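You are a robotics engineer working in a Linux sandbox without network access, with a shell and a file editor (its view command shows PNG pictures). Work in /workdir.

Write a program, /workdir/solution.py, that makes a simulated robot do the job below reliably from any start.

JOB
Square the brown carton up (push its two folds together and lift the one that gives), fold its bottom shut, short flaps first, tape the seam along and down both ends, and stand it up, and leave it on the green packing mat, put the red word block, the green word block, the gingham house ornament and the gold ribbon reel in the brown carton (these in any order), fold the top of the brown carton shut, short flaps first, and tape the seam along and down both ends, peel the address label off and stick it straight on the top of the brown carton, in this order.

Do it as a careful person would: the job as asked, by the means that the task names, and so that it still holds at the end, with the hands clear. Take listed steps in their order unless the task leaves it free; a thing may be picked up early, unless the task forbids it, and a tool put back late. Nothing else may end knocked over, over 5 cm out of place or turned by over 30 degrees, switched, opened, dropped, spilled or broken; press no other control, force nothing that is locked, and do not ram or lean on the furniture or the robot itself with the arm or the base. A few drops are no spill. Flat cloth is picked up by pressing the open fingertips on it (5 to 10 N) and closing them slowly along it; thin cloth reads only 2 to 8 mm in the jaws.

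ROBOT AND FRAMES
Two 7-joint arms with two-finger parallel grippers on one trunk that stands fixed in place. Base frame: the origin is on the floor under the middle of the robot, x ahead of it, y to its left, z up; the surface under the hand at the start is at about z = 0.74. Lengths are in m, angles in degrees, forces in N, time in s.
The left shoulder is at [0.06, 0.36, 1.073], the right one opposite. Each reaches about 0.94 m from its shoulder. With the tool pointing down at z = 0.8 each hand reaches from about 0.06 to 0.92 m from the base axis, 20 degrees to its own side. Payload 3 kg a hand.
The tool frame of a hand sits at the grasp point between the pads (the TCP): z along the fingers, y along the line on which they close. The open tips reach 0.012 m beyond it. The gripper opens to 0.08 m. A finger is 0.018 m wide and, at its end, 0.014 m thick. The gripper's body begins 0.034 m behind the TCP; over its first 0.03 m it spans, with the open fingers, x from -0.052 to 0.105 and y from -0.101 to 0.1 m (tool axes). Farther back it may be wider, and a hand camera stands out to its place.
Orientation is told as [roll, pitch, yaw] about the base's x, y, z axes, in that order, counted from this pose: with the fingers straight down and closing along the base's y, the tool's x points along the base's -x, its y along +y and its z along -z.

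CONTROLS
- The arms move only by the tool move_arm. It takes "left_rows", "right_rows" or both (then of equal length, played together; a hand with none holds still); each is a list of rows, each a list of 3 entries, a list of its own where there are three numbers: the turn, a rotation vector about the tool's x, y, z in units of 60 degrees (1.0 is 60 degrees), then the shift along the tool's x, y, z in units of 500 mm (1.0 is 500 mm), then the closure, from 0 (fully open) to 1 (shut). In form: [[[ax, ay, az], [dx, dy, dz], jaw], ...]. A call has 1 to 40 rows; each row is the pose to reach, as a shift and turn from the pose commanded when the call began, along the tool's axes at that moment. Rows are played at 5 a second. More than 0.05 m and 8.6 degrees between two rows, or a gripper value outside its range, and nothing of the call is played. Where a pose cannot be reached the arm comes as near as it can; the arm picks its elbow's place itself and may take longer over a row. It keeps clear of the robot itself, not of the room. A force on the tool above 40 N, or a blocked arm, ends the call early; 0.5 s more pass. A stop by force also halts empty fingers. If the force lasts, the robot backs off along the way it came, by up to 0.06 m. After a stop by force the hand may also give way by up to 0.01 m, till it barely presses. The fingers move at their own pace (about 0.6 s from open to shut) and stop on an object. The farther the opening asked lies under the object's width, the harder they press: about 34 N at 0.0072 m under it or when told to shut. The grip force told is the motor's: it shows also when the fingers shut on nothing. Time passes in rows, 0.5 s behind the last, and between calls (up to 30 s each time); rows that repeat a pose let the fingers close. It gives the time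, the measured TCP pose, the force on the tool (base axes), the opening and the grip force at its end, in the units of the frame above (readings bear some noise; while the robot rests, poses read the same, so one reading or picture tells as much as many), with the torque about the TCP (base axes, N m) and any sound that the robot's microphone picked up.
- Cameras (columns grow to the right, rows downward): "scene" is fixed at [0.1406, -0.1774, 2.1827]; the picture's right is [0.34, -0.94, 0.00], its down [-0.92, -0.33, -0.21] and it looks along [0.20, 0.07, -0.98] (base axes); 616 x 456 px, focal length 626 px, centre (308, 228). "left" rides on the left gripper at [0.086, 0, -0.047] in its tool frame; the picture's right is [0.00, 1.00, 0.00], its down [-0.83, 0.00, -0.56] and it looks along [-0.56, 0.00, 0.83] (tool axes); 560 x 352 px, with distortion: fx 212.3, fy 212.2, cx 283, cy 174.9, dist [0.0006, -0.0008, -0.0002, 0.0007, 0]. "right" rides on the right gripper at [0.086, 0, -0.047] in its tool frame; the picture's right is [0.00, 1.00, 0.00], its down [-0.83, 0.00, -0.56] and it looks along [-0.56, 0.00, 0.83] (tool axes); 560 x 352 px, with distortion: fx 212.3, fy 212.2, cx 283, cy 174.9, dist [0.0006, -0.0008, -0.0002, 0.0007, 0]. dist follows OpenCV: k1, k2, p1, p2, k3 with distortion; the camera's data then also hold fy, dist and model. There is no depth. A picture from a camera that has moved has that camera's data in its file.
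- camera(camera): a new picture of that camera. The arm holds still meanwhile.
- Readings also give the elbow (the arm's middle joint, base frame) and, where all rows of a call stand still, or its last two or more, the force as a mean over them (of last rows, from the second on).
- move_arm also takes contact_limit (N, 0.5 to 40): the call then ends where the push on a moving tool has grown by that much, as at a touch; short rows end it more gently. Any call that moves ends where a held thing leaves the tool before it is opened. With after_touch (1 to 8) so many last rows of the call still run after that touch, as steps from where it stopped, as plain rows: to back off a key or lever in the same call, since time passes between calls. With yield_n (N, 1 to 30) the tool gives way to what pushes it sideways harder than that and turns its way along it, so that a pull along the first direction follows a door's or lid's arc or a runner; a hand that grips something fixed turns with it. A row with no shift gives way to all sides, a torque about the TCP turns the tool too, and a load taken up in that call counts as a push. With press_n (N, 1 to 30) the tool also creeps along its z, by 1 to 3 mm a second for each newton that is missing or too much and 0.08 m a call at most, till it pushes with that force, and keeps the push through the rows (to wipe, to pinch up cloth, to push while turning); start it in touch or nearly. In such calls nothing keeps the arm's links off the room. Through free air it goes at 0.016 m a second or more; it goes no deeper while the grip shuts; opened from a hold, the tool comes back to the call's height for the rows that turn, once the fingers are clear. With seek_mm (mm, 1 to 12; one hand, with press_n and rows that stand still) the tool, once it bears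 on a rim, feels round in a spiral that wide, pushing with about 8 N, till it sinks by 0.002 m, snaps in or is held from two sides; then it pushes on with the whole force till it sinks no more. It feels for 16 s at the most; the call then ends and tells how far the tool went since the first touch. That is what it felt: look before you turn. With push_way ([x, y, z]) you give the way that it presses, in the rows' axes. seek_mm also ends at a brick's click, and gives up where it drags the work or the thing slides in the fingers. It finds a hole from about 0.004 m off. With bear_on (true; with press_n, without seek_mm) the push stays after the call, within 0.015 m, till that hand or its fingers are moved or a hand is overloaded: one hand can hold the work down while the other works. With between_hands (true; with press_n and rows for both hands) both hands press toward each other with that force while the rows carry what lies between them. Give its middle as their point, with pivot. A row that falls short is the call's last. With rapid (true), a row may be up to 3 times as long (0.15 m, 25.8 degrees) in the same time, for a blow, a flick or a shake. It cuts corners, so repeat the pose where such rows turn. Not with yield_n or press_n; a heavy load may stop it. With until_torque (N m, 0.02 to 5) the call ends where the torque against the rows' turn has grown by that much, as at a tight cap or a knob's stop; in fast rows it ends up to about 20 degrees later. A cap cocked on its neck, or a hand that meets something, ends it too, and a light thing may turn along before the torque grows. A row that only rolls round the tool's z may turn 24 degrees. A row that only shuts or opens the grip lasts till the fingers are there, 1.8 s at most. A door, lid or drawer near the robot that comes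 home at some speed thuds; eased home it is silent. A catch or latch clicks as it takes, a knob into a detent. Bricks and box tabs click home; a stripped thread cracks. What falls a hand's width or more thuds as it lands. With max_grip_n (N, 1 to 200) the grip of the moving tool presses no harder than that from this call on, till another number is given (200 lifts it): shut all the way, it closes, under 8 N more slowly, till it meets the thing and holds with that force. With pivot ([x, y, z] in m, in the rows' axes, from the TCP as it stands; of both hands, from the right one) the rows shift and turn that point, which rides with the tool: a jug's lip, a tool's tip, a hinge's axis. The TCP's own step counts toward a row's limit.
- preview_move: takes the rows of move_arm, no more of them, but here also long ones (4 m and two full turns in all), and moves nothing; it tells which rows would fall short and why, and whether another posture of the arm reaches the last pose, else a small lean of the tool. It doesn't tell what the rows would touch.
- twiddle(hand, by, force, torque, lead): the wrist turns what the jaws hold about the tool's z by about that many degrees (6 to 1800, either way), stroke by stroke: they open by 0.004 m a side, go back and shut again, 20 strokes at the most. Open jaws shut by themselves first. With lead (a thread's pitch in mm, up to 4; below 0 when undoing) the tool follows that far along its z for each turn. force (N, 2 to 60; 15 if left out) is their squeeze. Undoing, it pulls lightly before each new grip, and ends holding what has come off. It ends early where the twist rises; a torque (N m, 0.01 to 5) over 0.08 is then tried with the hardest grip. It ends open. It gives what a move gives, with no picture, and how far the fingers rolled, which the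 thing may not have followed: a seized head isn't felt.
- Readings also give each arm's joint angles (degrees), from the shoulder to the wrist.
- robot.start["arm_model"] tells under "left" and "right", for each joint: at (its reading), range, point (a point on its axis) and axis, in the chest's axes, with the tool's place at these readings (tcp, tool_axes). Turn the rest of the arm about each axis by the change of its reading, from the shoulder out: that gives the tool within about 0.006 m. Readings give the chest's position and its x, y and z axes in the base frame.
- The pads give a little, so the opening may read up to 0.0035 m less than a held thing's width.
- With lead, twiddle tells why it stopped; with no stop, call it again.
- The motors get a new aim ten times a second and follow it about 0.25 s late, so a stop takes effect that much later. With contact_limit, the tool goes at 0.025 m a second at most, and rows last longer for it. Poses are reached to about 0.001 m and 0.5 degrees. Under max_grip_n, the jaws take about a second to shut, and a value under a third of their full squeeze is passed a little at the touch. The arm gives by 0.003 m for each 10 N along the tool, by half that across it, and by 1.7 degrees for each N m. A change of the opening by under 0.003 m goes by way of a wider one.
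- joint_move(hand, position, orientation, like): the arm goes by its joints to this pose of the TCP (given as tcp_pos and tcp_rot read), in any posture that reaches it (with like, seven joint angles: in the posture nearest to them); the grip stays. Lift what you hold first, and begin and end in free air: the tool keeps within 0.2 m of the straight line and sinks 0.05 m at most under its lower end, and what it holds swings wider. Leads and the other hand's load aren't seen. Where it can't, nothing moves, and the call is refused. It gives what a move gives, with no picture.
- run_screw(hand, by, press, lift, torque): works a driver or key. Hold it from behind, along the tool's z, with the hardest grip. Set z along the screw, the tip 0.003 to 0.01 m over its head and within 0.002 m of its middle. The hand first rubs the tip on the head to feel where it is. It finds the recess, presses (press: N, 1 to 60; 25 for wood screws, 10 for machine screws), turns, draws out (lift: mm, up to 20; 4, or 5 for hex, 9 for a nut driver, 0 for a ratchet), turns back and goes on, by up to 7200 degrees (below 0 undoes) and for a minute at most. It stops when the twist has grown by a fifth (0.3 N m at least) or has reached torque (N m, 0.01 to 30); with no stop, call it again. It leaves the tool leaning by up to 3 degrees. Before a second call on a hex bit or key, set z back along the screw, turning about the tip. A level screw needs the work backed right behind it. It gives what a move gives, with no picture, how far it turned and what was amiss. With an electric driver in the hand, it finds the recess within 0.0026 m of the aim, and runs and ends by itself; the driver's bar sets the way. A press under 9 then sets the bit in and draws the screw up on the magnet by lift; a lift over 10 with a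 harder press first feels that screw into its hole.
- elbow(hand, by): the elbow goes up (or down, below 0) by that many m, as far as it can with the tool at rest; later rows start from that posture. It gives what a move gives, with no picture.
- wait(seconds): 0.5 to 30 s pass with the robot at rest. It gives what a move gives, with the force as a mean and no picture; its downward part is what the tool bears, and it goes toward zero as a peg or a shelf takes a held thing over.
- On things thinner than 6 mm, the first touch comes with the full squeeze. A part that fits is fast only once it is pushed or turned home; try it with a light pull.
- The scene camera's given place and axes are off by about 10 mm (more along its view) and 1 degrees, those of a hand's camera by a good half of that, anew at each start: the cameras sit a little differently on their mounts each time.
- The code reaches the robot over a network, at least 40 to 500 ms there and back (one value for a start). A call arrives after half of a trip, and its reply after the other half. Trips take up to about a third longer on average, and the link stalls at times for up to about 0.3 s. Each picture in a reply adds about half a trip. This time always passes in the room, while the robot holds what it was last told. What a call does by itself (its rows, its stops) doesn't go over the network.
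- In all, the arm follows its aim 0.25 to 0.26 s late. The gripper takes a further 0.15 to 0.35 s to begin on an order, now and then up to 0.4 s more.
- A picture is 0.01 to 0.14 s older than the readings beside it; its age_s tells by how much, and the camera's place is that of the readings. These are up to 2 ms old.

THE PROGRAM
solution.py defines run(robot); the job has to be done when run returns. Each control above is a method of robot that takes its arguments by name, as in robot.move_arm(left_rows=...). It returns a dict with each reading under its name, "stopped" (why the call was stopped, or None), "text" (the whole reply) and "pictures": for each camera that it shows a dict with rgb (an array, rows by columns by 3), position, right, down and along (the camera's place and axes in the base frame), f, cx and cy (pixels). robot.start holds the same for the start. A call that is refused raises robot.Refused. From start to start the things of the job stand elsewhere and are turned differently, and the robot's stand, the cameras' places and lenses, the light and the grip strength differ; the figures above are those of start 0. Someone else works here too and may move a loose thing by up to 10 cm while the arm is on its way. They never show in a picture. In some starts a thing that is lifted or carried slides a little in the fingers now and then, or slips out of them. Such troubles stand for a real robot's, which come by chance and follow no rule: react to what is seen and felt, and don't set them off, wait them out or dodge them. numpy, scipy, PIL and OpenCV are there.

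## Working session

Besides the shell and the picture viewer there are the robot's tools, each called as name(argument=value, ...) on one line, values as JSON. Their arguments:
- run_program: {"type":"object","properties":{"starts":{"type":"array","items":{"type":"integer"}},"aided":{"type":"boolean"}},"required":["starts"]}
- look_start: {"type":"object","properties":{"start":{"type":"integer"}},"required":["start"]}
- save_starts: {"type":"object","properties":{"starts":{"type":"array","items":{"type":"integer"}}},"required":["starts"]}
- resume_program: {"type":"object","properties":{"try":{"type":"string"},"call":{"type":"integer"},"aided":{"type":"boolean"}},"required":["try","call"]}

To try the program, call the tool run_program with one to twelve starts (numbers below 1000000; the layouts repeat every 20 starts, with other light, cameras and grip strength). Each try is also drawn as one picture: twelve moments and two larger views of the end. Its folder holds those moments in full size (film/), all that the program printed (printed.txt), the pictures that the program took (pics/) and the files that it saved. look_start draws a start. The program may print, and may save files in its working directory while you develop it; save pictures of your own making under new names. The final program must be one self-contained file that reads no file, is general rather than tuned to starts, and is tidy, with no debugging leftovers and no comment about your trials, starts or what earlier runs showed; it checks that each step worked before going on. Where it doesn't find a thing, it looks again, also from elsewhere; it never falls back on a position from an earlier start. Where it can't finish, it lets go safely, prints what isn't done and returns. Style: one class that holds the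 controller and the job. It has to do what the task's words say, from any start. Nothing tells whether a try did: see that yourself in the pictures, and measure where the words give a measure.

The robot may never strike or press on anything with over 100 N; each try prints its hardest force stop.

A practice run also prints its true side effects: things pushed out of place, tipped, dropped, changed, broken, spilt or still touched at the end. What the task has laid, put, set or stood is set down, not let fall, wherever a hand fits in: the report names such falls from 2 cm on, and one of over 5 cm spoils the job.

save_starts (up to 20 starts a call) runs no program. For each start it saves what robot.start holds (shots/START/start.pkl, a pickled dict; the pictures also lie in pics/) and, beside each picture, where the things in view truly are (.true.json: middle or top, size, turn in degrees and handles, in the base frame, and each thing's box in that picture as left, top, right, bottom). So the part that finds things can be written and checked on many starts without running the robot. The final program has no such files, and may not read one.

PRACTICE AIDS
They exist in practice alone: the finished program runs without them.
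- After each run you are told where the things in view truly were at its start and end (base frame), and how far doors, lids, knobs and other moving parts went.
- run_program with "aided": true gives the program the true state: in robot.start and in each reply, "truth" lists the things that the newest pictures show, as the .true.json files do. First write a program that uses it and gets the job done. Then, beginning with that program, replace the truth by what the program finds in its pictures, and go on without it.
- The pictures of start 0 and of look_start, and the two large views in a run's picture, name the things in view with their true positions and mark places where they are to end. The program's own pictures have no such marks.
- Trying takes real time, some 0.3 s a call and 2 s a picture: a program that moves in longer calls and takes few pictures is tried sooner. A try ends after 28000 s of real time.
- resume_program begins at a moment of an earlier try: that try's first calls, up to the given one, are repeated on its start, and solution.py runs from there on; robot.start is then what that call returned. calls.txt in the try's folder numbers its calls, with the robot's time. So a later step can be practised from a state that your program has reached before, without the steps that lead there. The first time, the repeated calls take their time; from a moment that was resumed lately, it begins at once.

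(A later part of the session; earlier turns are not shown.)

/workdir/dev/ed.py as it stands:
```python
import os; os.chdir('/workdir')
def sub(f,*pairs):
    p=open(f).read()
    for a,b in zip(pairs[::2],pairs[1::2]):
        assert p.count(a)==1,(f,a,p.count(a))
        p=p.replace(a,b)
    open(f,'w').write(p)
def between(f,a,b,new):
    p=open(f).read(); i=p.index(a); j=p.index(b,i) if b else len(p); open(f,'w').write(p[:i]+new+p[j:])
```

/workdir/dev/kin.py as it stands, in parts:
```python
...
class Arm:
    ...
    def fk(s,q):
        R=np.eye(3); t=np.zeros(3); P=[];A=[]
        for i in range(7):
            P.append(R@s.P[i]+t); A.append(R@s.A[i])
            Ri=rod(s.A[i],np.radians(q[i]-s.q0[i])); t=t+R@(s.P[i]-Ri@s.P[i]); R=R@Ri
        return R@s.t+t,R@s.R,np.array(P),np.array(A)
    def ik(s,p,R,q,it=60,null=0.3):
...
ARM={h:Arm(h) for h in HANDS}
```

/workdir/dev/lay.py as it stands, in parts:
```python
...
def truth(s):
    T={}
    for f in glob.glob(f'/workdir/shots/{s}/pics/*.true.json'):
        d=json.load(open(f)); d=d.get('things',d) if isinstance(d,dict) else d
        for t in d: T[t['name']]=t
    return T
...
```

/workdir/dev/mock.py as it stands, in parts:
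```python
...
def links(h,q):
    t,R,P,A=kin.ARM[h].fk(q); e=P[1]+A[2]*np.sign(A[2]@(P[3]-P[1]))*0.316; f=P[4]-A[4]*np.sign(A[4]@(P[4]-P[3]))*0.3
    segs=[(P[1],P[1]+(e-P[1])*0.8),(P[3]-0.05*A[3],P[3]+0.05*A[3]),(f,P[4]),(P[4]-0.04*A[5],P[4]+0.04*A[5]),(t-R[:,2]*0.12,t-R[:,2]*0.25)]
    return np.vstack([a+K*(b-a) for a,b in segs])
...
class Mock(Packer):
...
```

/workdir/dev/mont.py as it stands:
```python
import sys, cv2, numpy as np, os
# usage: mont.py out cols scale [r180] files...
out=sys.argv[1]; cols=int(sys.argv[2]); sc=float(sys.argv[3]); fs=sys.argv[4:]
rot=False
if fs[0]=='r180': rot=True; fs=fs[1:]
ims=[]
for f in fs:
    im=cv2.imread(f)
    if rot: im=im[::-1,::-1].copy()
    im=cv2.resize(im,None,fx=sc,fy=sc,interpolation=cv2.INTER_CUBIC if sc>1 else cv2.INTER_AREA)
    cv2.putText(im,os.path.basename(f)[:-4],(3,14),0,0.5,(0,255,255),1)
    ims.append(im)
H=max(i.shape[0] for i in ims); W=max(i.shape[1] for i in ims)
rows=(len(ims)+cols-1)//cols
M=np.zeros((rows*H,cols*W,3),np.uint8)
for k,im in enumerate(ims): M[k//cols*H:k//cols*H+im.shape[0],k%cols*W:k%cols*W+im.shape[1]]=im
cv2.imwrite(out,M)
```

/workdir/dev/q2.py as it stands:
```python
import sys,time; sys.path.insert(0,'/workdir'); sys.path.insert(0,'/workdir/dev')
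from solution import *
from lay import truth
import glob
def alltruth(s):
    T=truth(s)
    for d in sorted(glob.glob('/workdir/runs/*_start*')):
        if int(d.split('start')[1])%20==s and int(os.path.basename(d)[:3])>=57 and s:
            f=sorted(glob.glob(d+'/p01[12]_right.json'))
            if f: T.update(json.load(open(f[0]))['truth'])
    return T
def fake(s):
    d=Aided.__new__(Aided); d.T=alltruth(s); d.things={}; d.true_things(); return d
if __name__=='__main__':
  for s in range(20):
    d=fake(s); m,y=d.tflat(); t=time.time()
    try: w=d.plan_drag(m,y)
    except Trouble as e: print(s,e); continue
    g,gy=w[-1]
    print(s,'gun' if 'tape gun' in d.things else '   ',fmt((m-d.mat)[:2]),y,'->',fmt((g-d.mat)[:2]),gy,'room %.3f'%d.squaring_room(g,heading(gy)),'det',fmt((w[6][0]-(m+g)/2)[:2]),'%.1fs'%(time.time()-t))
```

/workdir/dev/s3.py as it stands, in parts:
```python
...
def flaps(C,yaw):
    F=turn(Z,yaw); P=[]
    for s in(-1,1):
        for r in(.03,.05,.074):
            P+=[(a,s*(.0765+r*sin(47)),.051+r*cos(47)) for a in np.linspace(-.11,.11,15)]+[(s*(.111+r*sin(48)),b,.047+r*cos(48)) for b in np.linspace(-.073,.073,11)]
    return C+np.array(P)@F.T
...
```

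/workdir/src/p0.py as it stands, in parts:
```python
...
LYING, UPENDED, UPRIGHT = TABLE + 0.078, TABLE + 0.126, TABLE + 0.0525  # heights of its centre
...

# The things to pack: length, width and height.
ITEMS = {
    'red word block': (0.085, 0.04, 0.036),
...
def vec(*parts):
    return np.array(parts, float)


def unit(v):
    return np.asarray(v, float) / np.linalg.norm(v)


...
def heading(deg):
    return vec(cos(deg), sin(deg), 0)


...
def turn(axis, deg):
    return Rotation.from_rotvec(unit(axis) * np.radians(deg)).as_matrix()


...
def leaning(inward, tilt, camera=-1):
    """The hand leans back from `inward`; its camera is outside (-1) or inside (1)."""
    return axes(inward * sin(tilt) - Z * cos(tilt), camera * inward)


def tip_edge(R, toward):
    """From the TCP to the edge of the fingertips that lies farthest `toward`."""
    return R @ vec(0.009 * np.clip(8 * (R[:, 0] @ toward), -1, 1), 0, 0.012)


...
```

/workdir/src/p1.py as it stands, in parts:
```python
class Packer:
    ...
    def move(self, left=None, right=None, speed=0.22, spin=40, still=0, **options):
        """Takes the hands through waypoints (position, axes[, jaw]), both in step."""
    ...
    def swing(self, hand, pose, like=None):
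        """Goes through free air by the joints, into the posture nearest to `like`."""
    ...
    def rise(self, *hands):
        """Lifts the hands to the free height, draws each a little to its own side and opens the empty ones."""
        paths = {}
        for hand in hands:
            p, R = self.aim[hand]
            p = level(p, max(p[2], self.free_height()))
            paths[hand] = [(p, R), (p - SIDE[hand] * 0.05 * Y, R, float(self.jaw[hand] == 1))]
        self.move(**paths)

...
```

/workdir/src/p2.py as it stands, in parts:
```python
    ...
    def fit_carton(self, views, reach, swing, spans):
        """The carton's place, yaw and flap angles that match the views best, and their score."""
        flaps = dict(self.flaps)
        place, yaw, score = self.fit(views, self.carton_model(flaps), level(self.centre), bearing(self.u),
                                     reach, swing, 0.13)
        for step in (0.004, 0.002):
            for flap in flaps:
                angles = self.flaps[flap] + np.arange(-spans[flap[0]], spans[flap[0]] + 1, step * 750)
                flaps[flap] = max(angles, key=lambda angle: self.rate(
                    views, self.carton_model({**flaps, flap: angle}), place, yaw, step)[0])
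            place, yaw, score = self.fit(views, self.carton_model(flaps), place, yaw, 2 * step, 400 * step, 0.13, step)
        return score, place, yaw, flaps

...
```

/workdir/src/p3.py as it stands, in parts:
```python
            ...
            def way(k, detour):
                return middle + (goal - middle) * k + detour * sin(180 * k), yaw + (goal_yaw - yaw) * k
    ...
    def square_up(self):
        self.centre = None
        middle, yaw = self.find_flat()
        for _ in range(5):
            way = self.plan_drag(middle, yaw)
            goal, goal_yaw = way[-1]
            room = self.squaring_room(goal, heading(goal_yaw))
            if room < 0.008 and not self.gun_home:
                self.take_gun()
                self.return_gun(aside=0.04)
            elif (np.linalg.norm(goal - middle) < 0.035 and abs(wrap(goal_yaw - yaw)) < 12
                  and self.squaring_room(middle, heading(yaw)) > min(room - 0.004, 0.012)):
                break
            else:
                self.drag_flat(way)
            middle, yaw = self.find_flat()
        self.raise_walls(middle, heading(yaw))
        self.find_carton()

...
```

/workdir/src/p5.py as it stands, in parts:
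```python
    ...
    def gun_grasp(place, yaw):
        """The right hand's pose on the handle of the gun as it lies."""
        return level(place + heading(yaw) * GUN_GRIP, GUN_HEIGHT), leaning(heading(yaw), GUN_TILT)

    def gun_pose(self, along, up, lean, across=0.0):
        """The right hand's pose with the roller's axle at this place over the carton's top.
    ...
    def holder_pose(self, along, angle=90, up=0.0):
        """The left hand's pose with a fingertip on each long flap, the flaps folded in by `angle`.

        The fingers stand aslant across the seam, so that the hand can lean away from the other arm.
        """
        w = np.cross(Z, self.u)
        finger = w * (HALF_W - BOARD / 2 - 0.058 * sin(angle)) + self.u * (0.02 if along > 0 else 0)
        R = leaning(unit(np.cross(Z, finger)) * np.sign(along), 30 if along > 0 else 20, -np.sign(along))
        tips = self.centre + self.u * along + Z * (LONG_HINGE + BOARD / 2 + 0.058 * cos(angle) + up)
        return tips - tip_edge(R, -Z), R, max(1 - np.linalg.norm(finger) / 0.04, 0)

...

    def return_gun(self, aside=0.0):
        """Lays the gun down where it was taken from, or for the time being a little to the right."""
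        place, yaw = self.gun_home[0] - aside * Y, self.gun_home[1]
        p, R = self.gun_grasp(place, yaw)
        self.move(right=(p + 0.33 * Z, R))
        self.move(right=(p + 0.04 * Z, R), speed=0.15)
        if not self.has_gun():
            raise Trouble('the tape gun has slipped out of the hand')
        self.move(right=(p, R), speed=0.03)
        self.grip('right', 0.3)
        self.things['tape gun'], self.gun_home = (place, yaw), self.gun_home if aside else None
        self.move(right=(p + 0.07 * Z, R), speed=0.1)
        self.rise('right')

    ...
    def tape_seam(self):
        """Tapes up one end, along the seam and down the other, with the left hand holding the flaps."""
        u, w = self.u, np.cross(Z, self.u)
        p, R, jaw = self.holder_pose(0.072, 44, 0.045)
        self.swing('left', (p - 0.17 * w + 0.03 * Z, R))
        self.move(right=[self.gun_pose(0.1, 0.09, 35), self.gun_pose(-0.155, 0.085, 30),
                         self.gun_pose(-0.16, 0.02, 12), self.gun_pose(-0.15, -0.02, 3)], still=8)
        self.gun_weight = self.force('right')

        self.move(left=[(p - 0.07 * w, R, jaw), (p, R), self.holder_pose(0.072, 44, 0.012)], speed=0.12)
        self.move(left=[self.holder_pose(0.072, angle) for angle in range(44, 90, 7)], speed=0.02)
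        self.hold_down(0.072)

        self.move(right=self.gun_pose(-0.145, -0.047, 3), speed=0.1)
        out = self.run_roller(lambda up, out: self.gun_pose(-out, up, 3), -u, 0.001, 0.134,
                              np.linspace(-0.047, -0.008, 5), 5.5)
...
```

View /workdir/runs/061_start42/film.png

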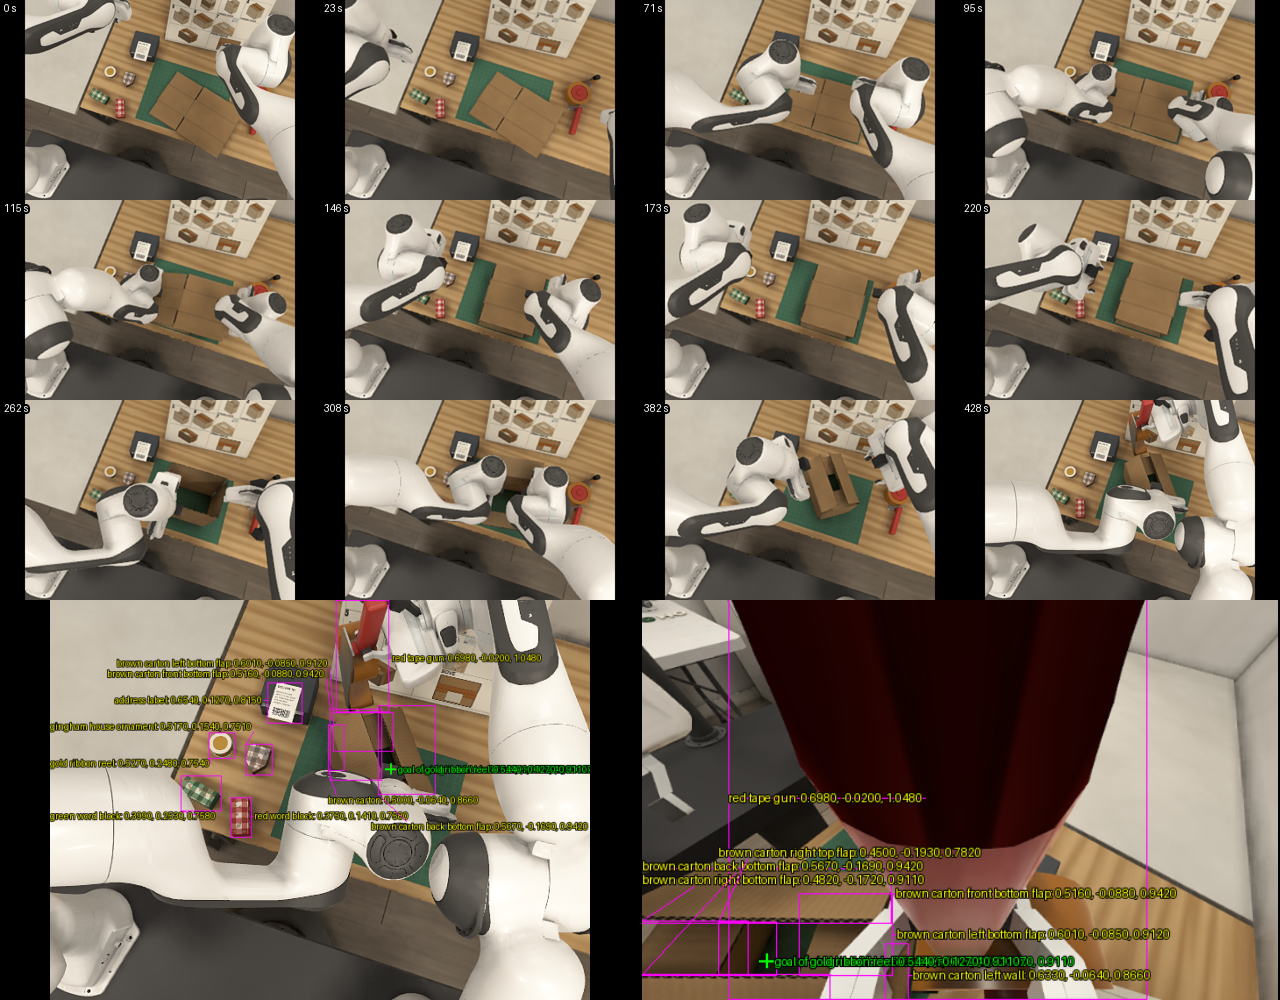

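```bash
cd /workdir; grep -h -A1 "would meet the other arm" runs/*/log.txt | cut -c1-260 | grep -v '^--' | head -40; tail -3 runs/052*/calls.txt | cut -c1-300; cd dev; cat > m7.py <<'E'
from mock import *
S=[([30,15,28,113,-46,49,92],[9,46,3,64,64,104,61]),([31,19,28,107,-47,51,92],[4,46,13,66,58,100,62]),([29,10,29,119,-46,47,93],[15,45,-7,66,69,106,59]),([26,7,30,122,-44,47,94],[22,50,-19,59,78,113,60]),([30,19,30,108,-48,52,93],[3,45,12,67,58,102,61])]
for a,b in S:
    L,R=links('left',np.array(a,float)),links('right',np.array(b,float)); D=np.linalg.norm(L[:,None]-R[None],axis=-1); i,j=np.unravel_index(D.argmin(),D.shape)
    fl=kin.ARM['left'].fk(np.array(a,float)); fr=kin.ARM['right'].fk(np.array(b,float))
    print(D.min().round(3),i//8,i%8,j//8,j%8,L[i].round(3),R[j].round(3),'tcp',fl[0].round(3),'elbow',fr[2][3].round(3))
print(fl[2].round(3),fl[3].round(2),fr[2].round(3),fr[3].round(2))
E
python3 m7.py
```

```text
  #4  left hand out of reach, approached as far as the arm can: row 3 (row 3: the arm would meet the other arm; short by 0.009 m and 0.0 degrees)
  q [-17.6, 27.9, 73.0, 119.2, -27.4, 42.2, -17.0] [49.2, -3.6, -32.7, 134.9, 17.6, 46.2, -89.4]
10 0.035 left hand would fall short: row 9 (row 9: the arm would meet the other arm; short by 0.005 m and 0.0 degrees; another posture of the arm reaches the last pose)
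10 0.050 every row is in reach
15 0.035 left hand would fall short: row 12 (row 12: the arm would meet the other arm; short by 0.005 m and 0.0 degrees; another posture of the arm reaches the last pose)
15 0.050 right hand would fall short: row 22 (row 22: the arm would meet the other arm; short by 0.006 m and 0.0 degrees; another posture of the arm reaches the last pose)
25 0 every row is in reach
  #5  left hand out of reach, approached as far as the arm can: row 5 (row 5: the arm would meet the other arm; short by 0.02 m and 5.0 degrees)|the left forearm leant on something, up to 16 N|heard: rip
  q [13.9, 72.0, 77.4, 51.0, -68.1, 91.9, -91.9]
  #20  left hand out of reach, approached as far as the arm can: row 26 (row 26: the arm would meet the other arm; short by 0.014 m and 0.0 degrees)
  q [23.9, 40.2, 36.2, 86.0, -25.9, 63.6, -18.2]
  #50  right hand out of reach, approached as far as the arm can: row 1 (row 1: the arm would meet the other arm; short by 0.003 m and 0.0 degrees)
  q [62.9, -37.4, -34.6, 154.6, -110.4, 39.9, -82.5]
#11  ! left hand out of reach, approached as far as the arm can: row 1 (row 1: the arm would meet the other arm; short by 0.033 m and 0.0 degrees)
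#11 EXC Trouble('a pose is out of reach') [('job', 748), ('tape_seam', 597), ('move', 708), ('move', 190), ('play', 211)] [69,10,-8,109,-29,72,-62] [-5,49,37,62,34,97,68]
#22  ! left hand out of reach, approached as far as the arm can: row 2 (row 2: the arm would meet the other arm; short by 0.018 m and 0.0 degrees)
#22 TROUBLE a pose is out of reach [('drag_flat', 758), ('hover', 385), ('move', 307)] [56,17,-1,110,0,52,64] [91,-32,-81,137,-40,56,27] bw=178 lw=2
#32  ! left hand out of reach, approached as far as the arm can: row 2 (row 2: the arm would meet the other arm; short by 0.017 m and 0.0 degrees)
#32 TROUBLE a pose is out of reach [('drag_flat', 758), ('hover', 385), ('move', 307)] [55,17,0,110,0,52,65] [91,-32,-81,137,-40,56,26] bw=178 lw=2
#42  ! left hand out of reach, approached as far as the arm can: row 2 (row 2: the arm would meet the other arm; short by 0.015 m and 0.0 degrees)
#42 TROUBLE a pose is out of reach [('drag_flat', 758), ('hover', 385), ('move', 307)] [55,17,0,110,0,52,65] [90,-32,-81,137,-40,56,26] bw=178 lw=2
#52  ! left hand out of reach, approached as far as the arm can: row 2 (row 2: the arm would meet the other arm; short by 0.018 m and 0.0 degrees)
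#52 TROUBLE a pose is out of reach [('drag_flat', 758), ('hover', 385), ('move', 307)] [54,17,1,111,0,52,65] [90,-32,-81,137,-40,56,26] bw=178 lw=2
#22  ! left hand out of reach, approached as far as the arm can: row 1 (row 1: the arm would meet the other arm; short by 0.004 m and 0.0 degrees)
#22 TROUBLE a pose is out of reach [('drag_flat', 758), ('hover', 385), ('move', 307)] [42,26,2,96,-1,57,-40] [-48,72,89,94,-72,88,-50] bw=178 lw=2
#32  ! left hand out of reach, approached as far as the arm can: row 1 (row 1: the arm would meet the other arm; short by 0.005 m and 0.0 degrees)
#32 TROUBLE a pose is out of reach [('drag_flat', 758), ('hover', 385), ('move', 307)] [42,26,2,96,-1,57,-40] [-47,72,89,94,-72,88,-50] bw=178 lw=2
#42  ! left hand out of reach, approached as far as the arm can: row 1 (row 1: the arm would meet the other arm; short by 0.005 m and 0.0 degrees)
#42 TROUBLE a pose is out of reach [('drag_flat', 758), ('hover', 385), ('move', 307)] [42,26,2,97,-1,57,-40] [-47,72,89,94,-72,88,-50] bw=178 lw=2
#52  ! left hand out of reach, approached as far as the arm can: row 1 (row 1: the arm would meet the other arm; short by 0.005 m and 0.0 degrees)
#52 TROUBLE a pose is out of reach [('drag_flat', 758), ('hover', 385), ('move', 307)] [42,26,2,97,-1,57,-40] [-47,66,85,94,-67,84,-51] bw=178 lw=2
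#184  ! left hand out of reach, approached as far as the arm can: row 7 (row 7: the arm would meet the other arm; short by 0.02 m and 0.0 degrees)
#184 TROUBLE a pose is out of reach [('tape', 1107), ('tape_seam', 1075), ('move', 307)] [30,15,28,113,-46,49,92] [9,46,3,64,64,104,61] bbf=50 bw=92 fbf=50 lbf=92 lw=88 rbf=93 rw=88
#185  ! left hand out of reach, approached as far as the arm can: row 2 (row 2: the arm would meet the other arm; short by 0.005 m and 0.0 degrees)
#186  ! left hand out of reach, approached as far as the arm can: row 1 (row 1: the arm would meet the other arm; short by 0.007 m and 0.0 degrees)
#186 END t=427
#184  ! left hand out of reach, approached as far as the arm can: row 8 (row 8: the arm would meet the other arm; short by 0.012 m and 0.0 degrees)
#184 TROUBLE a pose is out of reach [('tape', 1107), ('tape_seam', 1075), ('move', 307)] [31,19,28,107,-47,51,92] [4,46,13,66,58,100,62] bbf=49 bw=91 fbf=47 lbf=94 lw=88 rbf=89 rw=88
#185  ! left hand out of reach, approached as far as the arm can: row 2 (row 2: the arm would meet the other arm; short by 0.008 m and 0.0 degrees)
#186  ! left hand out of reach, approached as far as the arm can: row 1 (row 1: the arm would meet the other arm; short by 0.007 m and 0.0 degrees)
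617 1351.1 s camera
618 1353.9 s joint_move
619 1355.2 s wait
0.111 4 7 1 7 [ 0.336 -0.151  1.235] [ 0.331 -0.262  1.235] tcp [ 0.458 -0.138  1.017] elbow [ 0.34  -0.311  1.233]
0.104 4 7 1 7 [ 0.349 -0.171  1.241] [ 0.33  -0.274  1.243] tcp [ 0.472 -0.16   1.024] elbow [ 0.341 -0.322  1.235]
0.116 4 7 1 7 [ 0.311 -0.133  1.236] [ 0.326 -0.248  1.234] tcp [ 0.437 -0.12   1.021] elbow [ 0.334 -0.297  1.238]
0.117 4 5 1 7 [ 0.336 -0.111  1.208] [ 0.333 -0.228  1.204] tcp [ 0.442 -0.094  1.024] elbow [ 0.341 -0.275  1.216]
0.107 4 7 1 7 [ 0.339 -0.174  1.235] [ 0.329 -0.28   1.247] tcp [ 0.462 -0.16   1.018] elbow [ 0.339 -0.328  1.239]
[[ 0.06   0.36   1.073]
 [ 0.06   0.36   1.073]
 [ 0.149  0.309  1.372]
 [ 0.187  0.239  1.348]
 [ 0.355 -0.084  1.2  ]
 [ 0.355 -0.084  1.2  ]
 [ 0.413 -0.165  1.104]] [[ 0.    0.   -1.  ]
 [ 0.5   0.87  0.  ]
 [-0.28  0.16 -0.95]
 [ 0.84  0.51 -0.16]
 [-0.35  0.75  0.56]
 [ 0.87  0.04  0.49]
 [-0.49 -0.06  0.87]] [[ 0.06  -0.36   1.073]
 [ 0.06  -0.36   1.073]
 [ 0.283 -0.348  1.296]
 [ 0.339 -0.328  1.239]
 [ 0.717 -0.242  1.177]
 [ 0.717 -0.242  1.177]
 [ 0.729 -0.121  1.109]] [[ 0.    0.    1.  ]
 [-0.05  1.    0.  ]
 [ 0.71  0.04  0.71]
 [-0.2   0.97  0.15]
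 [ 0.9   0.24 -0.36]
 [ 0.22  0.46  0.86]
 [-0.55  0.79 -0.28]]
```

```bash
cd /workdir/dev; cat > m7.py <<'E'
from mock import *
m=Mock(2); m.u=heading(-145)
AR,AL=kin.ARM['right'],kin.ARM['left']
for z in (UPENDED,UPRIGHT):
  for c in ((.54,-.13),(.54,-.2),(.52,-.08)):
    m.centre=vec(*c,z)
    for like in ([7,24,1,97,68,98,25],[-20,30,35,97,50,98,30],[-35,40,55,97,40,95,35]):
        q=AR.ik(*m.gun_pose(-0.155,0.085,30),like,null=0)[0]; o=[np.round(q).astype(int).tolist()]
        for g,h in (((-0.15,-0.02,3),(0.072,44,0.045)),((-0.13,-0.047,3),(0.072,90)),((-0.106,0.022,3),(0.072,90)),((-0.05,0.012,-22),(0.072,90)),((-0.01,0.012,-22),(0.072,90,0.05)),((0.106,0.012,55),(-0.05,90,0.06)),((0.125,-0.047,68),(-0.05,90)),((0.22,0.1,50,0.05),(-0.05,90,0.03))):
            pose=m.gun_pose(*g); p0,R0=AR.fk(q)[:2]; tw=Rotation.from_matrix(R0.T@pose[1]).as_rotvec()
            for k in np.linspace(0,1,8)[1:]: q,err,mm,P=AR.ik(p0+(pose[0]-p0)*k,R0@Rotation.from_rotvec(tw*k).as_matrix(),q,it=6,null=0)
            ql=AL.ik(*m.holder_pose(*h)[:2],[30,15,28,113,-46,49,92] if h[0]>0 else [50,25,0,100,0,50,-30],null=0)[0]
            o.append('%d/%d'%(1000*np.linalg.norm(links('left',ql)[:,None]-links('right',q)[None],axis=-1).min(),mm))
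        print('%.2f'%z,c,*o,np.round(q).astype(int).tolist())
E
python3 m7.py
```

```text
0.87 (0.54, -0.13) [7, 20, 1, 93, 69, 101, 32] 80/53 159/56 198/60 140/34 150/40 373/22 423/17 465/28 [-14, -25, -22, 145, 38, 123, -10]
0.87 (0.54, -0.13) [-22, 24, 36, 93, 58, 92, 35] 126/50 206/53 240/55 184/29 198/34 373/23 423/17 462/30 [-49, -23, 10, 143, 40, 132, -21]
0.87 (0.54, -0.13) [-37, 31, 58, 95, 48, 85, 40] 155/45 233/47 265/51 207/25 227/30 373/23 423/17 409/32 [-73, -27, 32, 142, 40, 138, -29]
0.87 (0.54, -0.2) [2, 19, -2, 93, 66, 107, 29] 41/56 134/58 176/64 114/38 116/43 373/28 423/24 475/38 [-18, -16, -26, 136, 31, 130, -18]
0.87 (0.54, -0.2) [-27, 22, 34, 94, 57, 99, 33] 89/52 178/55 213/58 156/32 163/37 373/28 423/24 475/39 [-54, -15, 8, 135, 31, 134, -26]
0.87 (0.54, -0.2) [-44, 30, 57, 95, 47, 92, 37] 120/47 205/49 236/53 180/28 192/33 373/29 423/24 440/40 [-81, -17, 33, 134, 32, 138, -33]
0.87 (0.52, -0.08) [10, 18, 3, 96, 70, 95, 33] 110/55 189/58 227/59 174/33 182/39 373/16 423/11 459/20 [-11, -35, -20, 153, 42, 120, -4]
0.87 (0.52, -0.08) [-19, 22, 38, 97, 61, 87, 36] 160/52 238/54 270/55 219/28 232/33 373/17 423/11 450/22 [-44, -32, 9, 151, 45, 131, -17]
0.87 (0.52, -0.08) [-35, 30, 60, 98, 51, 80, 40] 189/47 266/49 290/50 243/25 260/29 373/17 423/11 385/24 [-66, -36, 28, 149, 45, 140, -26]
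0.79 (0.54, -0.13) [7, 24, 1, 96, 68, 97, 25] 88/49 186/51 234/60 170/40 171/46 373/21 423/21 461/24 [-14, -18, -22, 150, 34, 116, -20]
0.79 (0.54, -0.13) [-20, 28, 35, 97, 56, 88, 29] 136/45 231/48 274/57 211/35 218/40 373/21 423/20 461/25 [-49, -17, 12, 148, 37, 122, -27]
0.79 (0.54, -0.13) [-36, 36, 55, 99, 46, 80, 34] 163/41 254/43 280/52 231/31 244/35 373/22 423/19 425/26 [-77, -21, 39, 147, 38, 127, -35]
0.79 (0.54, -0.2) [3, 23, -2, 97, 65, 103, 22] 68/51 170/53 218/62 154/44 147/50 373/27 423/27 471/33 [-18, -10, -26, 140, 28, 121, -27]
0.79 (0.54, -0.2) [-26, 26, 33, 98, 54, 94, 26] 109/48 210/50 253/59 191/38 191/43 373/27 423/26 471/34 [-54, -9, 10, 140, 29, 124, -31]
0.79 (0.54, -0.2) [-42, 34, 54, 99, 44, 87, 32] 135/43 232/45 272/54 210/34 215/38 373/27 423/25 467/34 [-82, -11, 37, 139, 30, 126, -35]
0.79 (0.52, -0.08) [11, 22, 3, 99, 70, 92, 25] 120/51 214/53 260/62 201/39 202/45 370/15 423/15 455/16 [-12, -27, -20, 158, 39, 112, -15]
0.79 (0.52, -0.08) [-17, 26, 37, 100, 59, 83, 29] 170/47 261/49 273/59 244/34 250/39 370/16 423/14 454/17 [-46, -26, 13, 156, 42, 122, -25]
0.79 (0.52, -0.08) [-33, 34, 57, 101, 49, 75, 34] 198/42 285/44 273/53 265/30 276/35 370/16 423/13 380/19 [-72, -32, 39, 155, 44, 131, -35]
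```

```bash
cd /workdir/dev; cat > m7.py <<'E'
from mock import *
m=Mock(2); m.u=heading(-145)
AR,AL=kin.ARM['right'],kin.ARM['left']
def holder(along,angle,up,tilt):
    p,R,j=m.holder_pose(along,angle,up); tip=p+tip_edge(R,-Z); R=turn(R[:,1],(tilt-30)*np.sign((turn(R[:,1],1)@R)[2,2]-R[2,2]))@R
    return tip-tip_edge(R,-Z),R
for z in (UPENDED,):
  for c in ((.54,-.13),(.54,-.2)):
    m.centre=vec(*c,z)
    for like in ([7,24,1,97,68,98,25],[-20,30,35,97,50,98,30],[-35,40,55,97,40,95,35]):
      for g in ((-0.15,-0.02,3),(-0.19,0.0,3),(-0.16,0.06,3)):
        q=AR.ik(*m.gun_pose(*g),np.array(like)+[0,20,0,-30,0,0,30],null=0)[0]; o=[np.round(q).astype(int).tolist()]
        for tilt in (45,30,15,0,-15):
            o.append('|%d:'%tilt)
            for h in ((0.072,44,0.045),(0.072,44,0.012),(0.072,65,0)):
                ql=AL.ik(*holder(*h,tilt),[30,15,28,113,-46,49,92],null=0)[0]
                o.append('%d'%(1000*np.linalg.norm(links('left',ql)[:,None]-links('right',q)[None],axis=-1).min()))
        print(c,g,*o)
E
python3 m7.py; grep -n "holder\|pre\|tape_seam" ../runs/052*/log.txt | head; grep -o '\[[-0-9,]*\] \[[-0-9,]*\]' ../runs/052*/log.txt | head -5
```

```text
(0.54, -0.13) (-0.15, -0.02, 3) [10, 45, 2, 65, 64, 104, 60] |45: 83 103 147 |30: 80 87 120 |15: 115 124 137 |0: 109 110 119 |-15: 101 101 99
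(0.54, -0.13) (-0.19, 0.0, 3) [10, 58, 4, 41, 66, 107, 71] |45: 66 74 111 |30: 76 69 88 |15: 109 107 109 |0: 102 102 105 |-15: 97 97 89
(0.54, -0.13) (-0.16, 0.06, 3) [9, 46, 3, 54, 66, 108, 70] |45: 84 103 147 |30: 81 86 119 |15: 122 123 136 |0: 111 121 136 |-15: 104 114 121
(0.54, -0.13) (-0.15, -0.02, 3) [-9, 50, 34, 66, 44, 94, 66] |45: 138 153 197 |30: 132 139 171 |15: 161 162 177 |0: 154 154 158 |-15: 140 137 127
(0.54, -0.13) (-0.19, 0.0, 3) [-1, 61, 34, 43, 41, 100, 75] |45: 98 107 145 |30: 99 96 119 |15: 130 124 130 |0: 142 142 142 |-15: 129 126 114
(0.54, -0.13) (-0.16, 0.06, 3) [-7, 50, 36, 55, 44, 99, 75] |45: 128 144 188 |30: 122 129 162 |15: 154 154 170 |0: 150 155 164 |-15: 135 138 139
(0.54, -0.13) (-0.15, -0.02, 3) [-18, 56, 52, 68, 30, 89, 71] |45: 172 183 226 |30: 167 171 202 |15: 191 190 205 |0: 177 177 178 |-15: 159 155 143
(0.54, -0.13) (-0.19, 0.0, 3) [-7, 65, 51, 44, 27, 96, 79] |45: 120 128 166 |30: 120 117 141 |15: 145 140 147 |0: 159 159 159 |-15: 145 141 129
(0.54, -0.13) (-0.16, 0.06, 3) [-15, 56, 54, 57, 31, 94, 80] |45: 156 169 212 |30: 151 156 187 |15: 177 177 191 |0: 172 172 178 |-15: 150 150 147
(0.54, -0.2) (-0.15, -0.02, 3) [5, 43, 0, 68, 62, 109, 57] |45: 62 91 130 |30: 43 60 95 |15: 86 101 115 |0: 80 90 103 |-15: 81 83 85
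(0.54, -0.2) (-0.19, 0.0, 3) [6, 53, 2, 49, 64, 111, 66] |45: 42 63 97 |30: 34 24 53 |15: 79 79 79 |0: 74 75 86 |-15: 72 73 74
(0.54, -0.2) (-0.16, 0.06, 3) [4, 43, 2, 58, 65, 113, 66] |45: 64 92 132 |30: 44 62 97 |15: 96 102 116 |0: 90 105 124 |-15: 86 101 114
(0.54, -0.2) (-0.15, -0.02, 3) [-15, 47, 33, 70, 43, 99, 63] |45: 107 129 173 |30: 95 107 142 |15: 131 134 151 |0: 131 132 139 |-15: 120 120 115
(0.54, -0.2) (-0.19, 0.0, 3) [-9, 56, 33, 51, 42, 103, 71] |45: 77 93 132 |30: 66 64 96 |15: 104 98 106 |0: 120 120 124 |-15: 111 110 102
(0.54, -0.2) (-0.16, 0.06, 3) [-14, 47, 35, 60, 44, 103, 72] |45: 102 125 169 |30: 89 103 138 |15: 127 131 148 |0: 129 137 150 |-15: 118 127 131
(0.54, -0.2) (-0.15, -0.02, 3) [-25, 54, 52, 71, 30, 93, 69] |45: 140 155 199 |30: 133 140 173 |15: 161 163 178 |0: 161 161 162 |-15: 145 142 130
(0.54, -0.2) (-0.19, 0.0, 3) [-16, 61, 51, 52, 28, 99, 75] |45: 101 113 154 |30: 94 92 121 |15: 124 118 127 |0: 145 145 145 |-15: 132 129 117
(0.54, -0.2) (-0.16, 0.06, 3) [-23, 53, 54, 61, 31, 99, 77] |45: 128 147 191 |30: 119 129 163 |15: 150 153 170 |0: 154 157 165 |-15: 137 139 139
1:#4 gun pre handle [-39.8,0.1,-0.8] centre [53.4,17.4,-0.5] 0 0.056 0.200
35:#98 gun pre handle [-38.9,0.4,-0.6] centre [53.9,17.1,-1.1] 0 0.022 34.000
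37:#103 true [0.548,-0.126,0.792] -143.931 off [0.808,-0.567,0.] spread 1.9 bbf=90 btf=90 bw=90 ftf=90 ltf=93 lw=89 rtf=94 rw=89
38:#118 true [0.497,-0.165,0.792] -90.000 off [0.7,0.4,0.] spread 1.0 bbf=90 btf=90 bw=90 ftf=90 ltf=93 lw=89 rtf=94 rw=89
```

```bash
cd /workdir; sed -n 1,16p runs/061_start49/log.txt | cut -c1-200; sed -n 42,60p runs/061_start49/calls.txt | tr '\n' ';'; ls runs/061_start49/film; python3 - <<'E'
import json
for l in open('/workdir/runs/061_start49/truth.jsonl'):
    r=json.loads(l)
    if r['n'] in (41,44,45,46,52,56):
        print(r['n'],r['t'],[(t['name'][-12:],t.get('centre') or t.get('top')) for t in r['truth'] if 'carton' not in t['name'] or 'inside' in t['name']])
E
```

```text
#0 == survey t=0
#15   green True 1.63 [0.445,0.375] 59 err [-1.,-5.,1.]
#15   ornament True 1.81 [0.55,0.309] 81 err [-2.,-5.,0.]
#15 cal 0.13 [-0.5,-0.8] [0.515,-0.086,0.]
#15 == square_up t=23
#19   flat 1.05 [0.621,-0.079] -90 err [-1.6,-1.] 0.5
#22   gun True 0.80 [0.429,-0.346] 3 err [1.,1.,0.]
#25   gun True 0.76 [0.428,-0.347] 3 err [0.,-0.,0.]
#41   flat 1.07 [0.621,-0.079] -90 err [-1.3,-1.] 0.6
#45 TROUBLE something is in the way of the hands [('square_up', 789), ('raise_walls', 799)] [20,40,2,112,-3,29,-66] [-5,35,11,122,10,23,86] bw=178 lw=2
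#52   flat 1.10 [0.621,-0.079] -90 err [-1.3,-1.] 0.4
#109   carton 0.58 0.58 [0.623,-0.094] -90 moved [2.,3.] [-3, 9, 0, 0] err [-0.9,-1.6] 0.5 [0, 0, 0, 0] w89
#109 == turn_bottom_up t=228
#125   carton 0.57 0.57 [0.489,-0.142] -89 moved [-1.,-2.] [-2, -8, -1, 0] err [-1.,-1.8] 0.1 [0, 0, 0, 0] w89
#141   carton 0.84 0.84 [0.498,-0.14] -90 moved [3.,-0.] [0, -1, -1, -1] err [0.5,-0.1] -0.6 [0, 0, 0, 0] w89
#141 == fold_shut t=304
42 101.4 s joint_move;43 104.7 s joint_move;44 106.9 s move_arm;45 109.0 s move_arm;46 110.6 s move_arm;47 112.2 s move_arm;48 114.8 s move_arm;49 117.3 s joint_move;50 117.6 s camera;51 121.2 s joint_move;52 121.4 s camera;53 127.9 s joint_move;54 131.4 s joint_move;55 133.7 s move_arm;56 135.7 s move_arm;57 137.4 s move_arm;58 138.9 s move_arm;59 140.5 s move_arm;60 142.1 s move_arm;00_0s.png
01_23s.png
02_76s.png
03_107s.png
04_136s.png
05_168s.png
06_225s.png
07_282s.png
08_348s.png
09_436s.png
10_572s.png
11_699s.png
41 None [(' packing mat', [0.516, -0.085, 0.74]), ('d word block', [0.438, 0.134, 0.758]), ('arton inside', [0.58, -0.002, 0.818]), ('n word block', [0.446, 0.38, 0.758]), ('use ornament', [0.552, 0.314, 0.751]), (' ribbon reel', [0.391, 0.261, 0.754]), ('ddress label', [0.693, 0.223, 0.815]), ('red tape gun', [0.52, -0.363, 0.769])]
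44 106.9 [(' packing mat', [0.516, -0.085, 0.74]), ('d word block', [0.438, 0.134, 0.758]), ('arton inside', [0.58, -0.002, 0.818]), ('n word block', [0.446, 0.38, 0.758]), ('use ornament', [0.552, 0.314, 0.751]), (' ribbon reel', [0.391, 0.261, 0.754]), ('ddress label', [0.693, 0.223, 0.815]), ('red tape gun', [0.52, -0.363, 0.769]), ('label feeder', [0.731, 0.228, 0.777])]
45 109.0 [(' packing mat', [0.516, -0.085, 0.74]), ('d word block', [0.438, 0.134, 0.758]), ('arton inside', [0.58, -0.002, 0.818]), ('n word block', [0.446, 0.38, 0.758]), ('use ornament', [0.552, 0.314, 0.751]), (' ribbon reel', [0.391, 0.261, 0.754]), ('ddress label', [0.693, 0.223, 0.815]), ('red tape gun', [0.52, -0.363, 0.769]), ('label feeder', [0.731, 0.228, 0.777])]
46 110.6 [(' packing mat', [0.516, -0.085, 0.74]), ('d word block', [0.438, 0.134, 0.758]), ('arton inside', [0.58, -0.002, 0.818]), ('n word block', [0.446, 0.38, 0.758]), ('use ornament', [0.552, 0.314, 0.751]), (' ribbon reel', [0.391, 0.261, 0.754]), ('ddress label', [0.693, 0.223, 0.815]), ('red tape gun', [0.52, -0.363, 0.769]), ('label feeder', [0.731, 0.228, 0.777])]
52 None [(' packing mat', [0.516, -0.085, 0.74]), ('d word block', [0.438, 0.134, 0.758]), ('arton inside', [0.58, -0.002, 0.818]), ('n word block', [0.446, 0.38, 0.758]), ('use ornament', [0.552, 0.314, 0.751]), (' ribbon reel', [0.391, 0.261, 0.754]), ('ddress label', [0.693, 0.223, 0.815]), ('red tape gun', [0.52, -0.363, 0.769])]
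56 135.7 [(' packing mat', [0.516, -0.085, 0.74]), ('d word block', [0.438, 0.134, 0.758]), ('arton inside', [0.58, -0.002, 0.818]), ('n word block', [0.446, 0.38, 0.758]), ('use ornament', [0.552, 0.314, 0.751]), (' ribbon reel', [0.391, 0.261, 0.754]), ('ddress label', [0.693, 0.223, 0.815]), ('red tape gun', [0.52, -0.362, 0.77]), ('label feeder', [0.731, 0.228, 0.777])]
```

```bash
cd /workdir; mkdir -p view; python3 dev/mont.py view/a.png 5 0.42 $(for i in $(seq 0 19); do ls shots/$i/pics/*scene.png; done)
```

```text
(no output)
```

View /workdir/view/a.png

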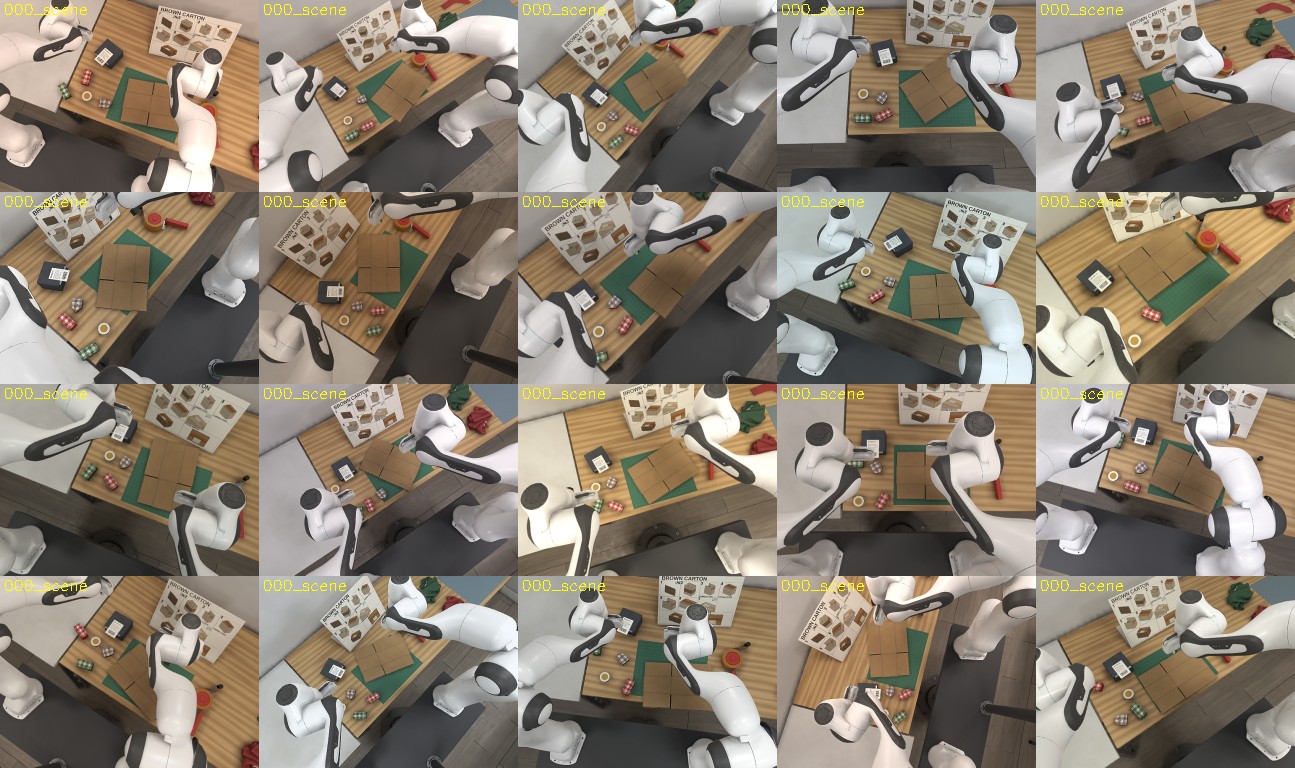

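```bash
cd /workdir; PYTHONPATH=dev python3 - <<'E'
from ed import *
sub('src/p5.py',"""        R = leaning(unit(np.cross(Z, finger)) * np.sign(along), 30 if along > 0 else 20, -np.sign(along))
""","""        tilt = np.interp(angle, [50, 85], [18, 30]) if along > 0 else 20
        R = leaning(unit(np.cross(Z, finger)) * np.sign(along), tilt, -np.sign(along))
""",
"""        self.move(right=[self.gun_pose(0.1, 0.09, 35), self.gun_pose(-0.155, 0.085, 30),
                         self.gun_pose(-0.16, 0.02, 12), self.gun_pose(-0.15, -0.02, 3)], still=8)
""","""        self.move(right=[self.gun_pose(0.1, 0.09, 35), self.gun_pose(-0.155, 0.12, 30)])
        self.swing('right', self.aim['right'], TAPING_POSTURE)
        self.move(right=[self.gun_pose(-0.16, 0.02, 12), self.gun_pose(-0.15, -0.02, 3)], still=8)
""",
"""    def return_gun(self, aside=0.0):
        \"\"\"Lays the gun down where it was taken from, or for the time being a little to the right.\"\"\"
        place, yaw = self.gun_home[0] - aside * Y, self.gun_home[1]
        p, R = self.gun_grasp(place, yaw)
        self.move(right=(p + 0.33 * Z, R))
""","""    def return_gun(self, aside=False):
        \"\"\"Lays the gun down where it was taken from, or for the time being farther from the mat.\"\"\"
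        place, yaw = self.gun_home
        if aside:
            place = vec(place[0], min(place[1] - 0.03, self.mat[1] - 0.37), 0)
        p, R = self.gun_grasp(place, yaw)
        self.move(right=(p + 0.33 * Z, R))
        self.swing('right', self.aim['right'])
""")
sub('src/p3.py','aside=0.04','aside=True','room < 0.008','room < 0.01')
sub('src/p0.py',"""
# The things to pack""","""
# The right arm's joint angles for taping, with its elbow out of the left hand's way.
TAPING_POSTURE = [-28, 33, 46, 92, 48, 95, 35]

# The things to pack""")
sub('src/p2.py',"""                angles = self.flaps[flap] + np.arange(-spans[flap[0]], spans[flap[0]] + 1, step * 750)
""","""                angles = self.flaps[flap] + np.arange(-spans[flap[0]], spans[flap[0]] + 1, step * 750)
                angles = angles[(angles > -70) & (angles < 105)]
""")
sub('src/p1.py','"""Lifts the hands to the free height, draws each a little to its own side and opens the empty ones."""','"""Lifts the hands to the free height, draws each to its own side and opens the empty ones."""')
E
dev/b.sh dev/y1.py; (cd dev; OMP_NUM_THREADS=1 timeout 550 python3 m4.py 7 11 1 14 | cut -c1-260)
```

```text
The job is done.
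The job is done.
The job is done.
The job is done.
square_0 joint 14:1 7:3 1:8 r[-5, -19, 10, 173, 31, 25, 82][0.366,-0.342,0.881][('square_up', 793), ('rise', 379)] | clr 1:-14r:gun 7:-12r:gun 11:-12r:gun | arm 11:183 | hand 7:21
look     joint 14:18 7:22 1:29 r[-7, -41, 2, 156, 31, 73, -30][0.374,-0.301,1.084][('square_up', 794), ('look_at', 653)] | clr 7:206l:feeder 11:206l:feeder 1:206l:feeder | arm 11:265 | hand 11:108
turn_bo0 joint 14:3 7:5 1:14 r[4, -15, 8, 171, 20, 22, -83][0.376,-0.306,0.874][('carry', 862), ('lower', 392)] | clr 11:26l:feeder 1:40l:feeder 7:40r:gun | arm 1:239 | hand 11:148
fold_sh0 joint 11:9 1:9 7:10 r[3, -12, 24, 165, 31, 13, -37][0.425,-0.21,0.908][('turn_to', 971), ('carry', 871)] | clr 11:79l:feeder 1:83l:feeder 7:96r:gun | arm 7:134 | hand 7:23
tape0    joint 1:10 14:10 7:12 r[-15, -12, -2, 164, 11, 11, -19][0.45,-0.486,0.925][('tape', 1118), ('return_gun', 1039)] | clr 7:32r:table 11:32r:table 1:32r:table | arm 1:159 | hand 7:85
stand_u0 joint 14:1 7:2 1:4 r[16, 10, -3, 152, 128, 26, -208][0.46,-0.258,0.822][('roll_over', 899), ('carry', 870)] | clr 1:14r:gun 11:14r:gun 7:15r:gun | arm 7:234 | hand 7:148
open_to1 joint 14:29 7:29 1:29 r[-3, 5, 6, 145, 26, 33, -19][0.516,-0.322,0.885][('open_top', 1347), ('spread', 932)] | clr 14:19l:feeder 7:22r:gun 1:22r:gun | arm 11:178 | hand 11:31
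packred  joint 11:15 14:18 7:25 l[15, 1, 11, 133, 0, 47, -194][0.521,0.141,0.978][('set_down', 1202), ('rise', 379)] | clr 11:12l:block 14:18l:ornament 7:33l:ornament | arm 11:335 | hand 11:101
packgre  joint 7:6 1:13 14:16 l[-6, -12, 0, 168, 30, 42, 29][0.335,0.354,0.86][('pack', 1234), ('lift', 1187)] | clr 1:25l:reel 14:25l:feeder 7:33l:reel | arm 11:191 | hand 11:107
packgin  joint 7:30 14:32 11:35 r[-12, -27, 0, 144, 0, 62, -12][0.45,-0.445,1.08][('pack', 1226), ('park', 400)] | clr 7:8l:feeder 1:28l:feeder 14:30l:feeder | arm 11:224 | hand 11:88
packgol  joint 14:4 7:17 1:26 l[11, -9, 9, 170, -11, 25, -39][0.346,0.261,0.847][('pack', 1234), ('lift', 1187)] | clr 11:9l:feeder 7:31l:feeder 1:48l:feeder | arm 11:236 | hand 11:87
fold_sh1 joint 14:7 7:7 1:7 r[8, -29, 8, 167, 18, 29, -35][0.418,-0.266,0.978][('carry', 876), ('rise', 379)] | clr 14:26l:feeder 7:26r:gun 11:27l:feeder | arm 11:134 | hand 1:23
tape1    joint 7:3 1:8 14:10 r[-52, 39, 54, 152, 60, -30, -76][0.462,-0.402,0.769][('tape', 1115), ('take_gun', 1021)] | clr 7:32r:table 11:32r:table 1:32r:table | arm 7:164 | hand 1:85
put_on_1 joint 7:6 11:6 1:6 r[11, -30, 1, 168, 13, 29, -33][0.418,-0.276,0.978][('put_on_mat', 1351), ('carry', 861)] | clr 11:27l:feeder 1:38l:feeder 14:39l:feeder | arm 1:258 | hand 11:163
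label1   joint 11:7 7:8 14:16 l[27, 2, -4, 134, -50, 17, -202][0.593,0.115,1.014][('label', 1330), ('peel_label', 1267)] | clr 7:59l:table 11:59l:table 1:59l:table | arm 1:299 | hand 7:31
press_l1 joint 7:28 1:29 14:29 l[4, -28, 0, 146, 0, 63, 4][0.45,0.335,1.08][('park', 400)] | clr 7:113l:gun 14:127l:gun 11:130l:table | arm 7:282 | hand 11:108
```

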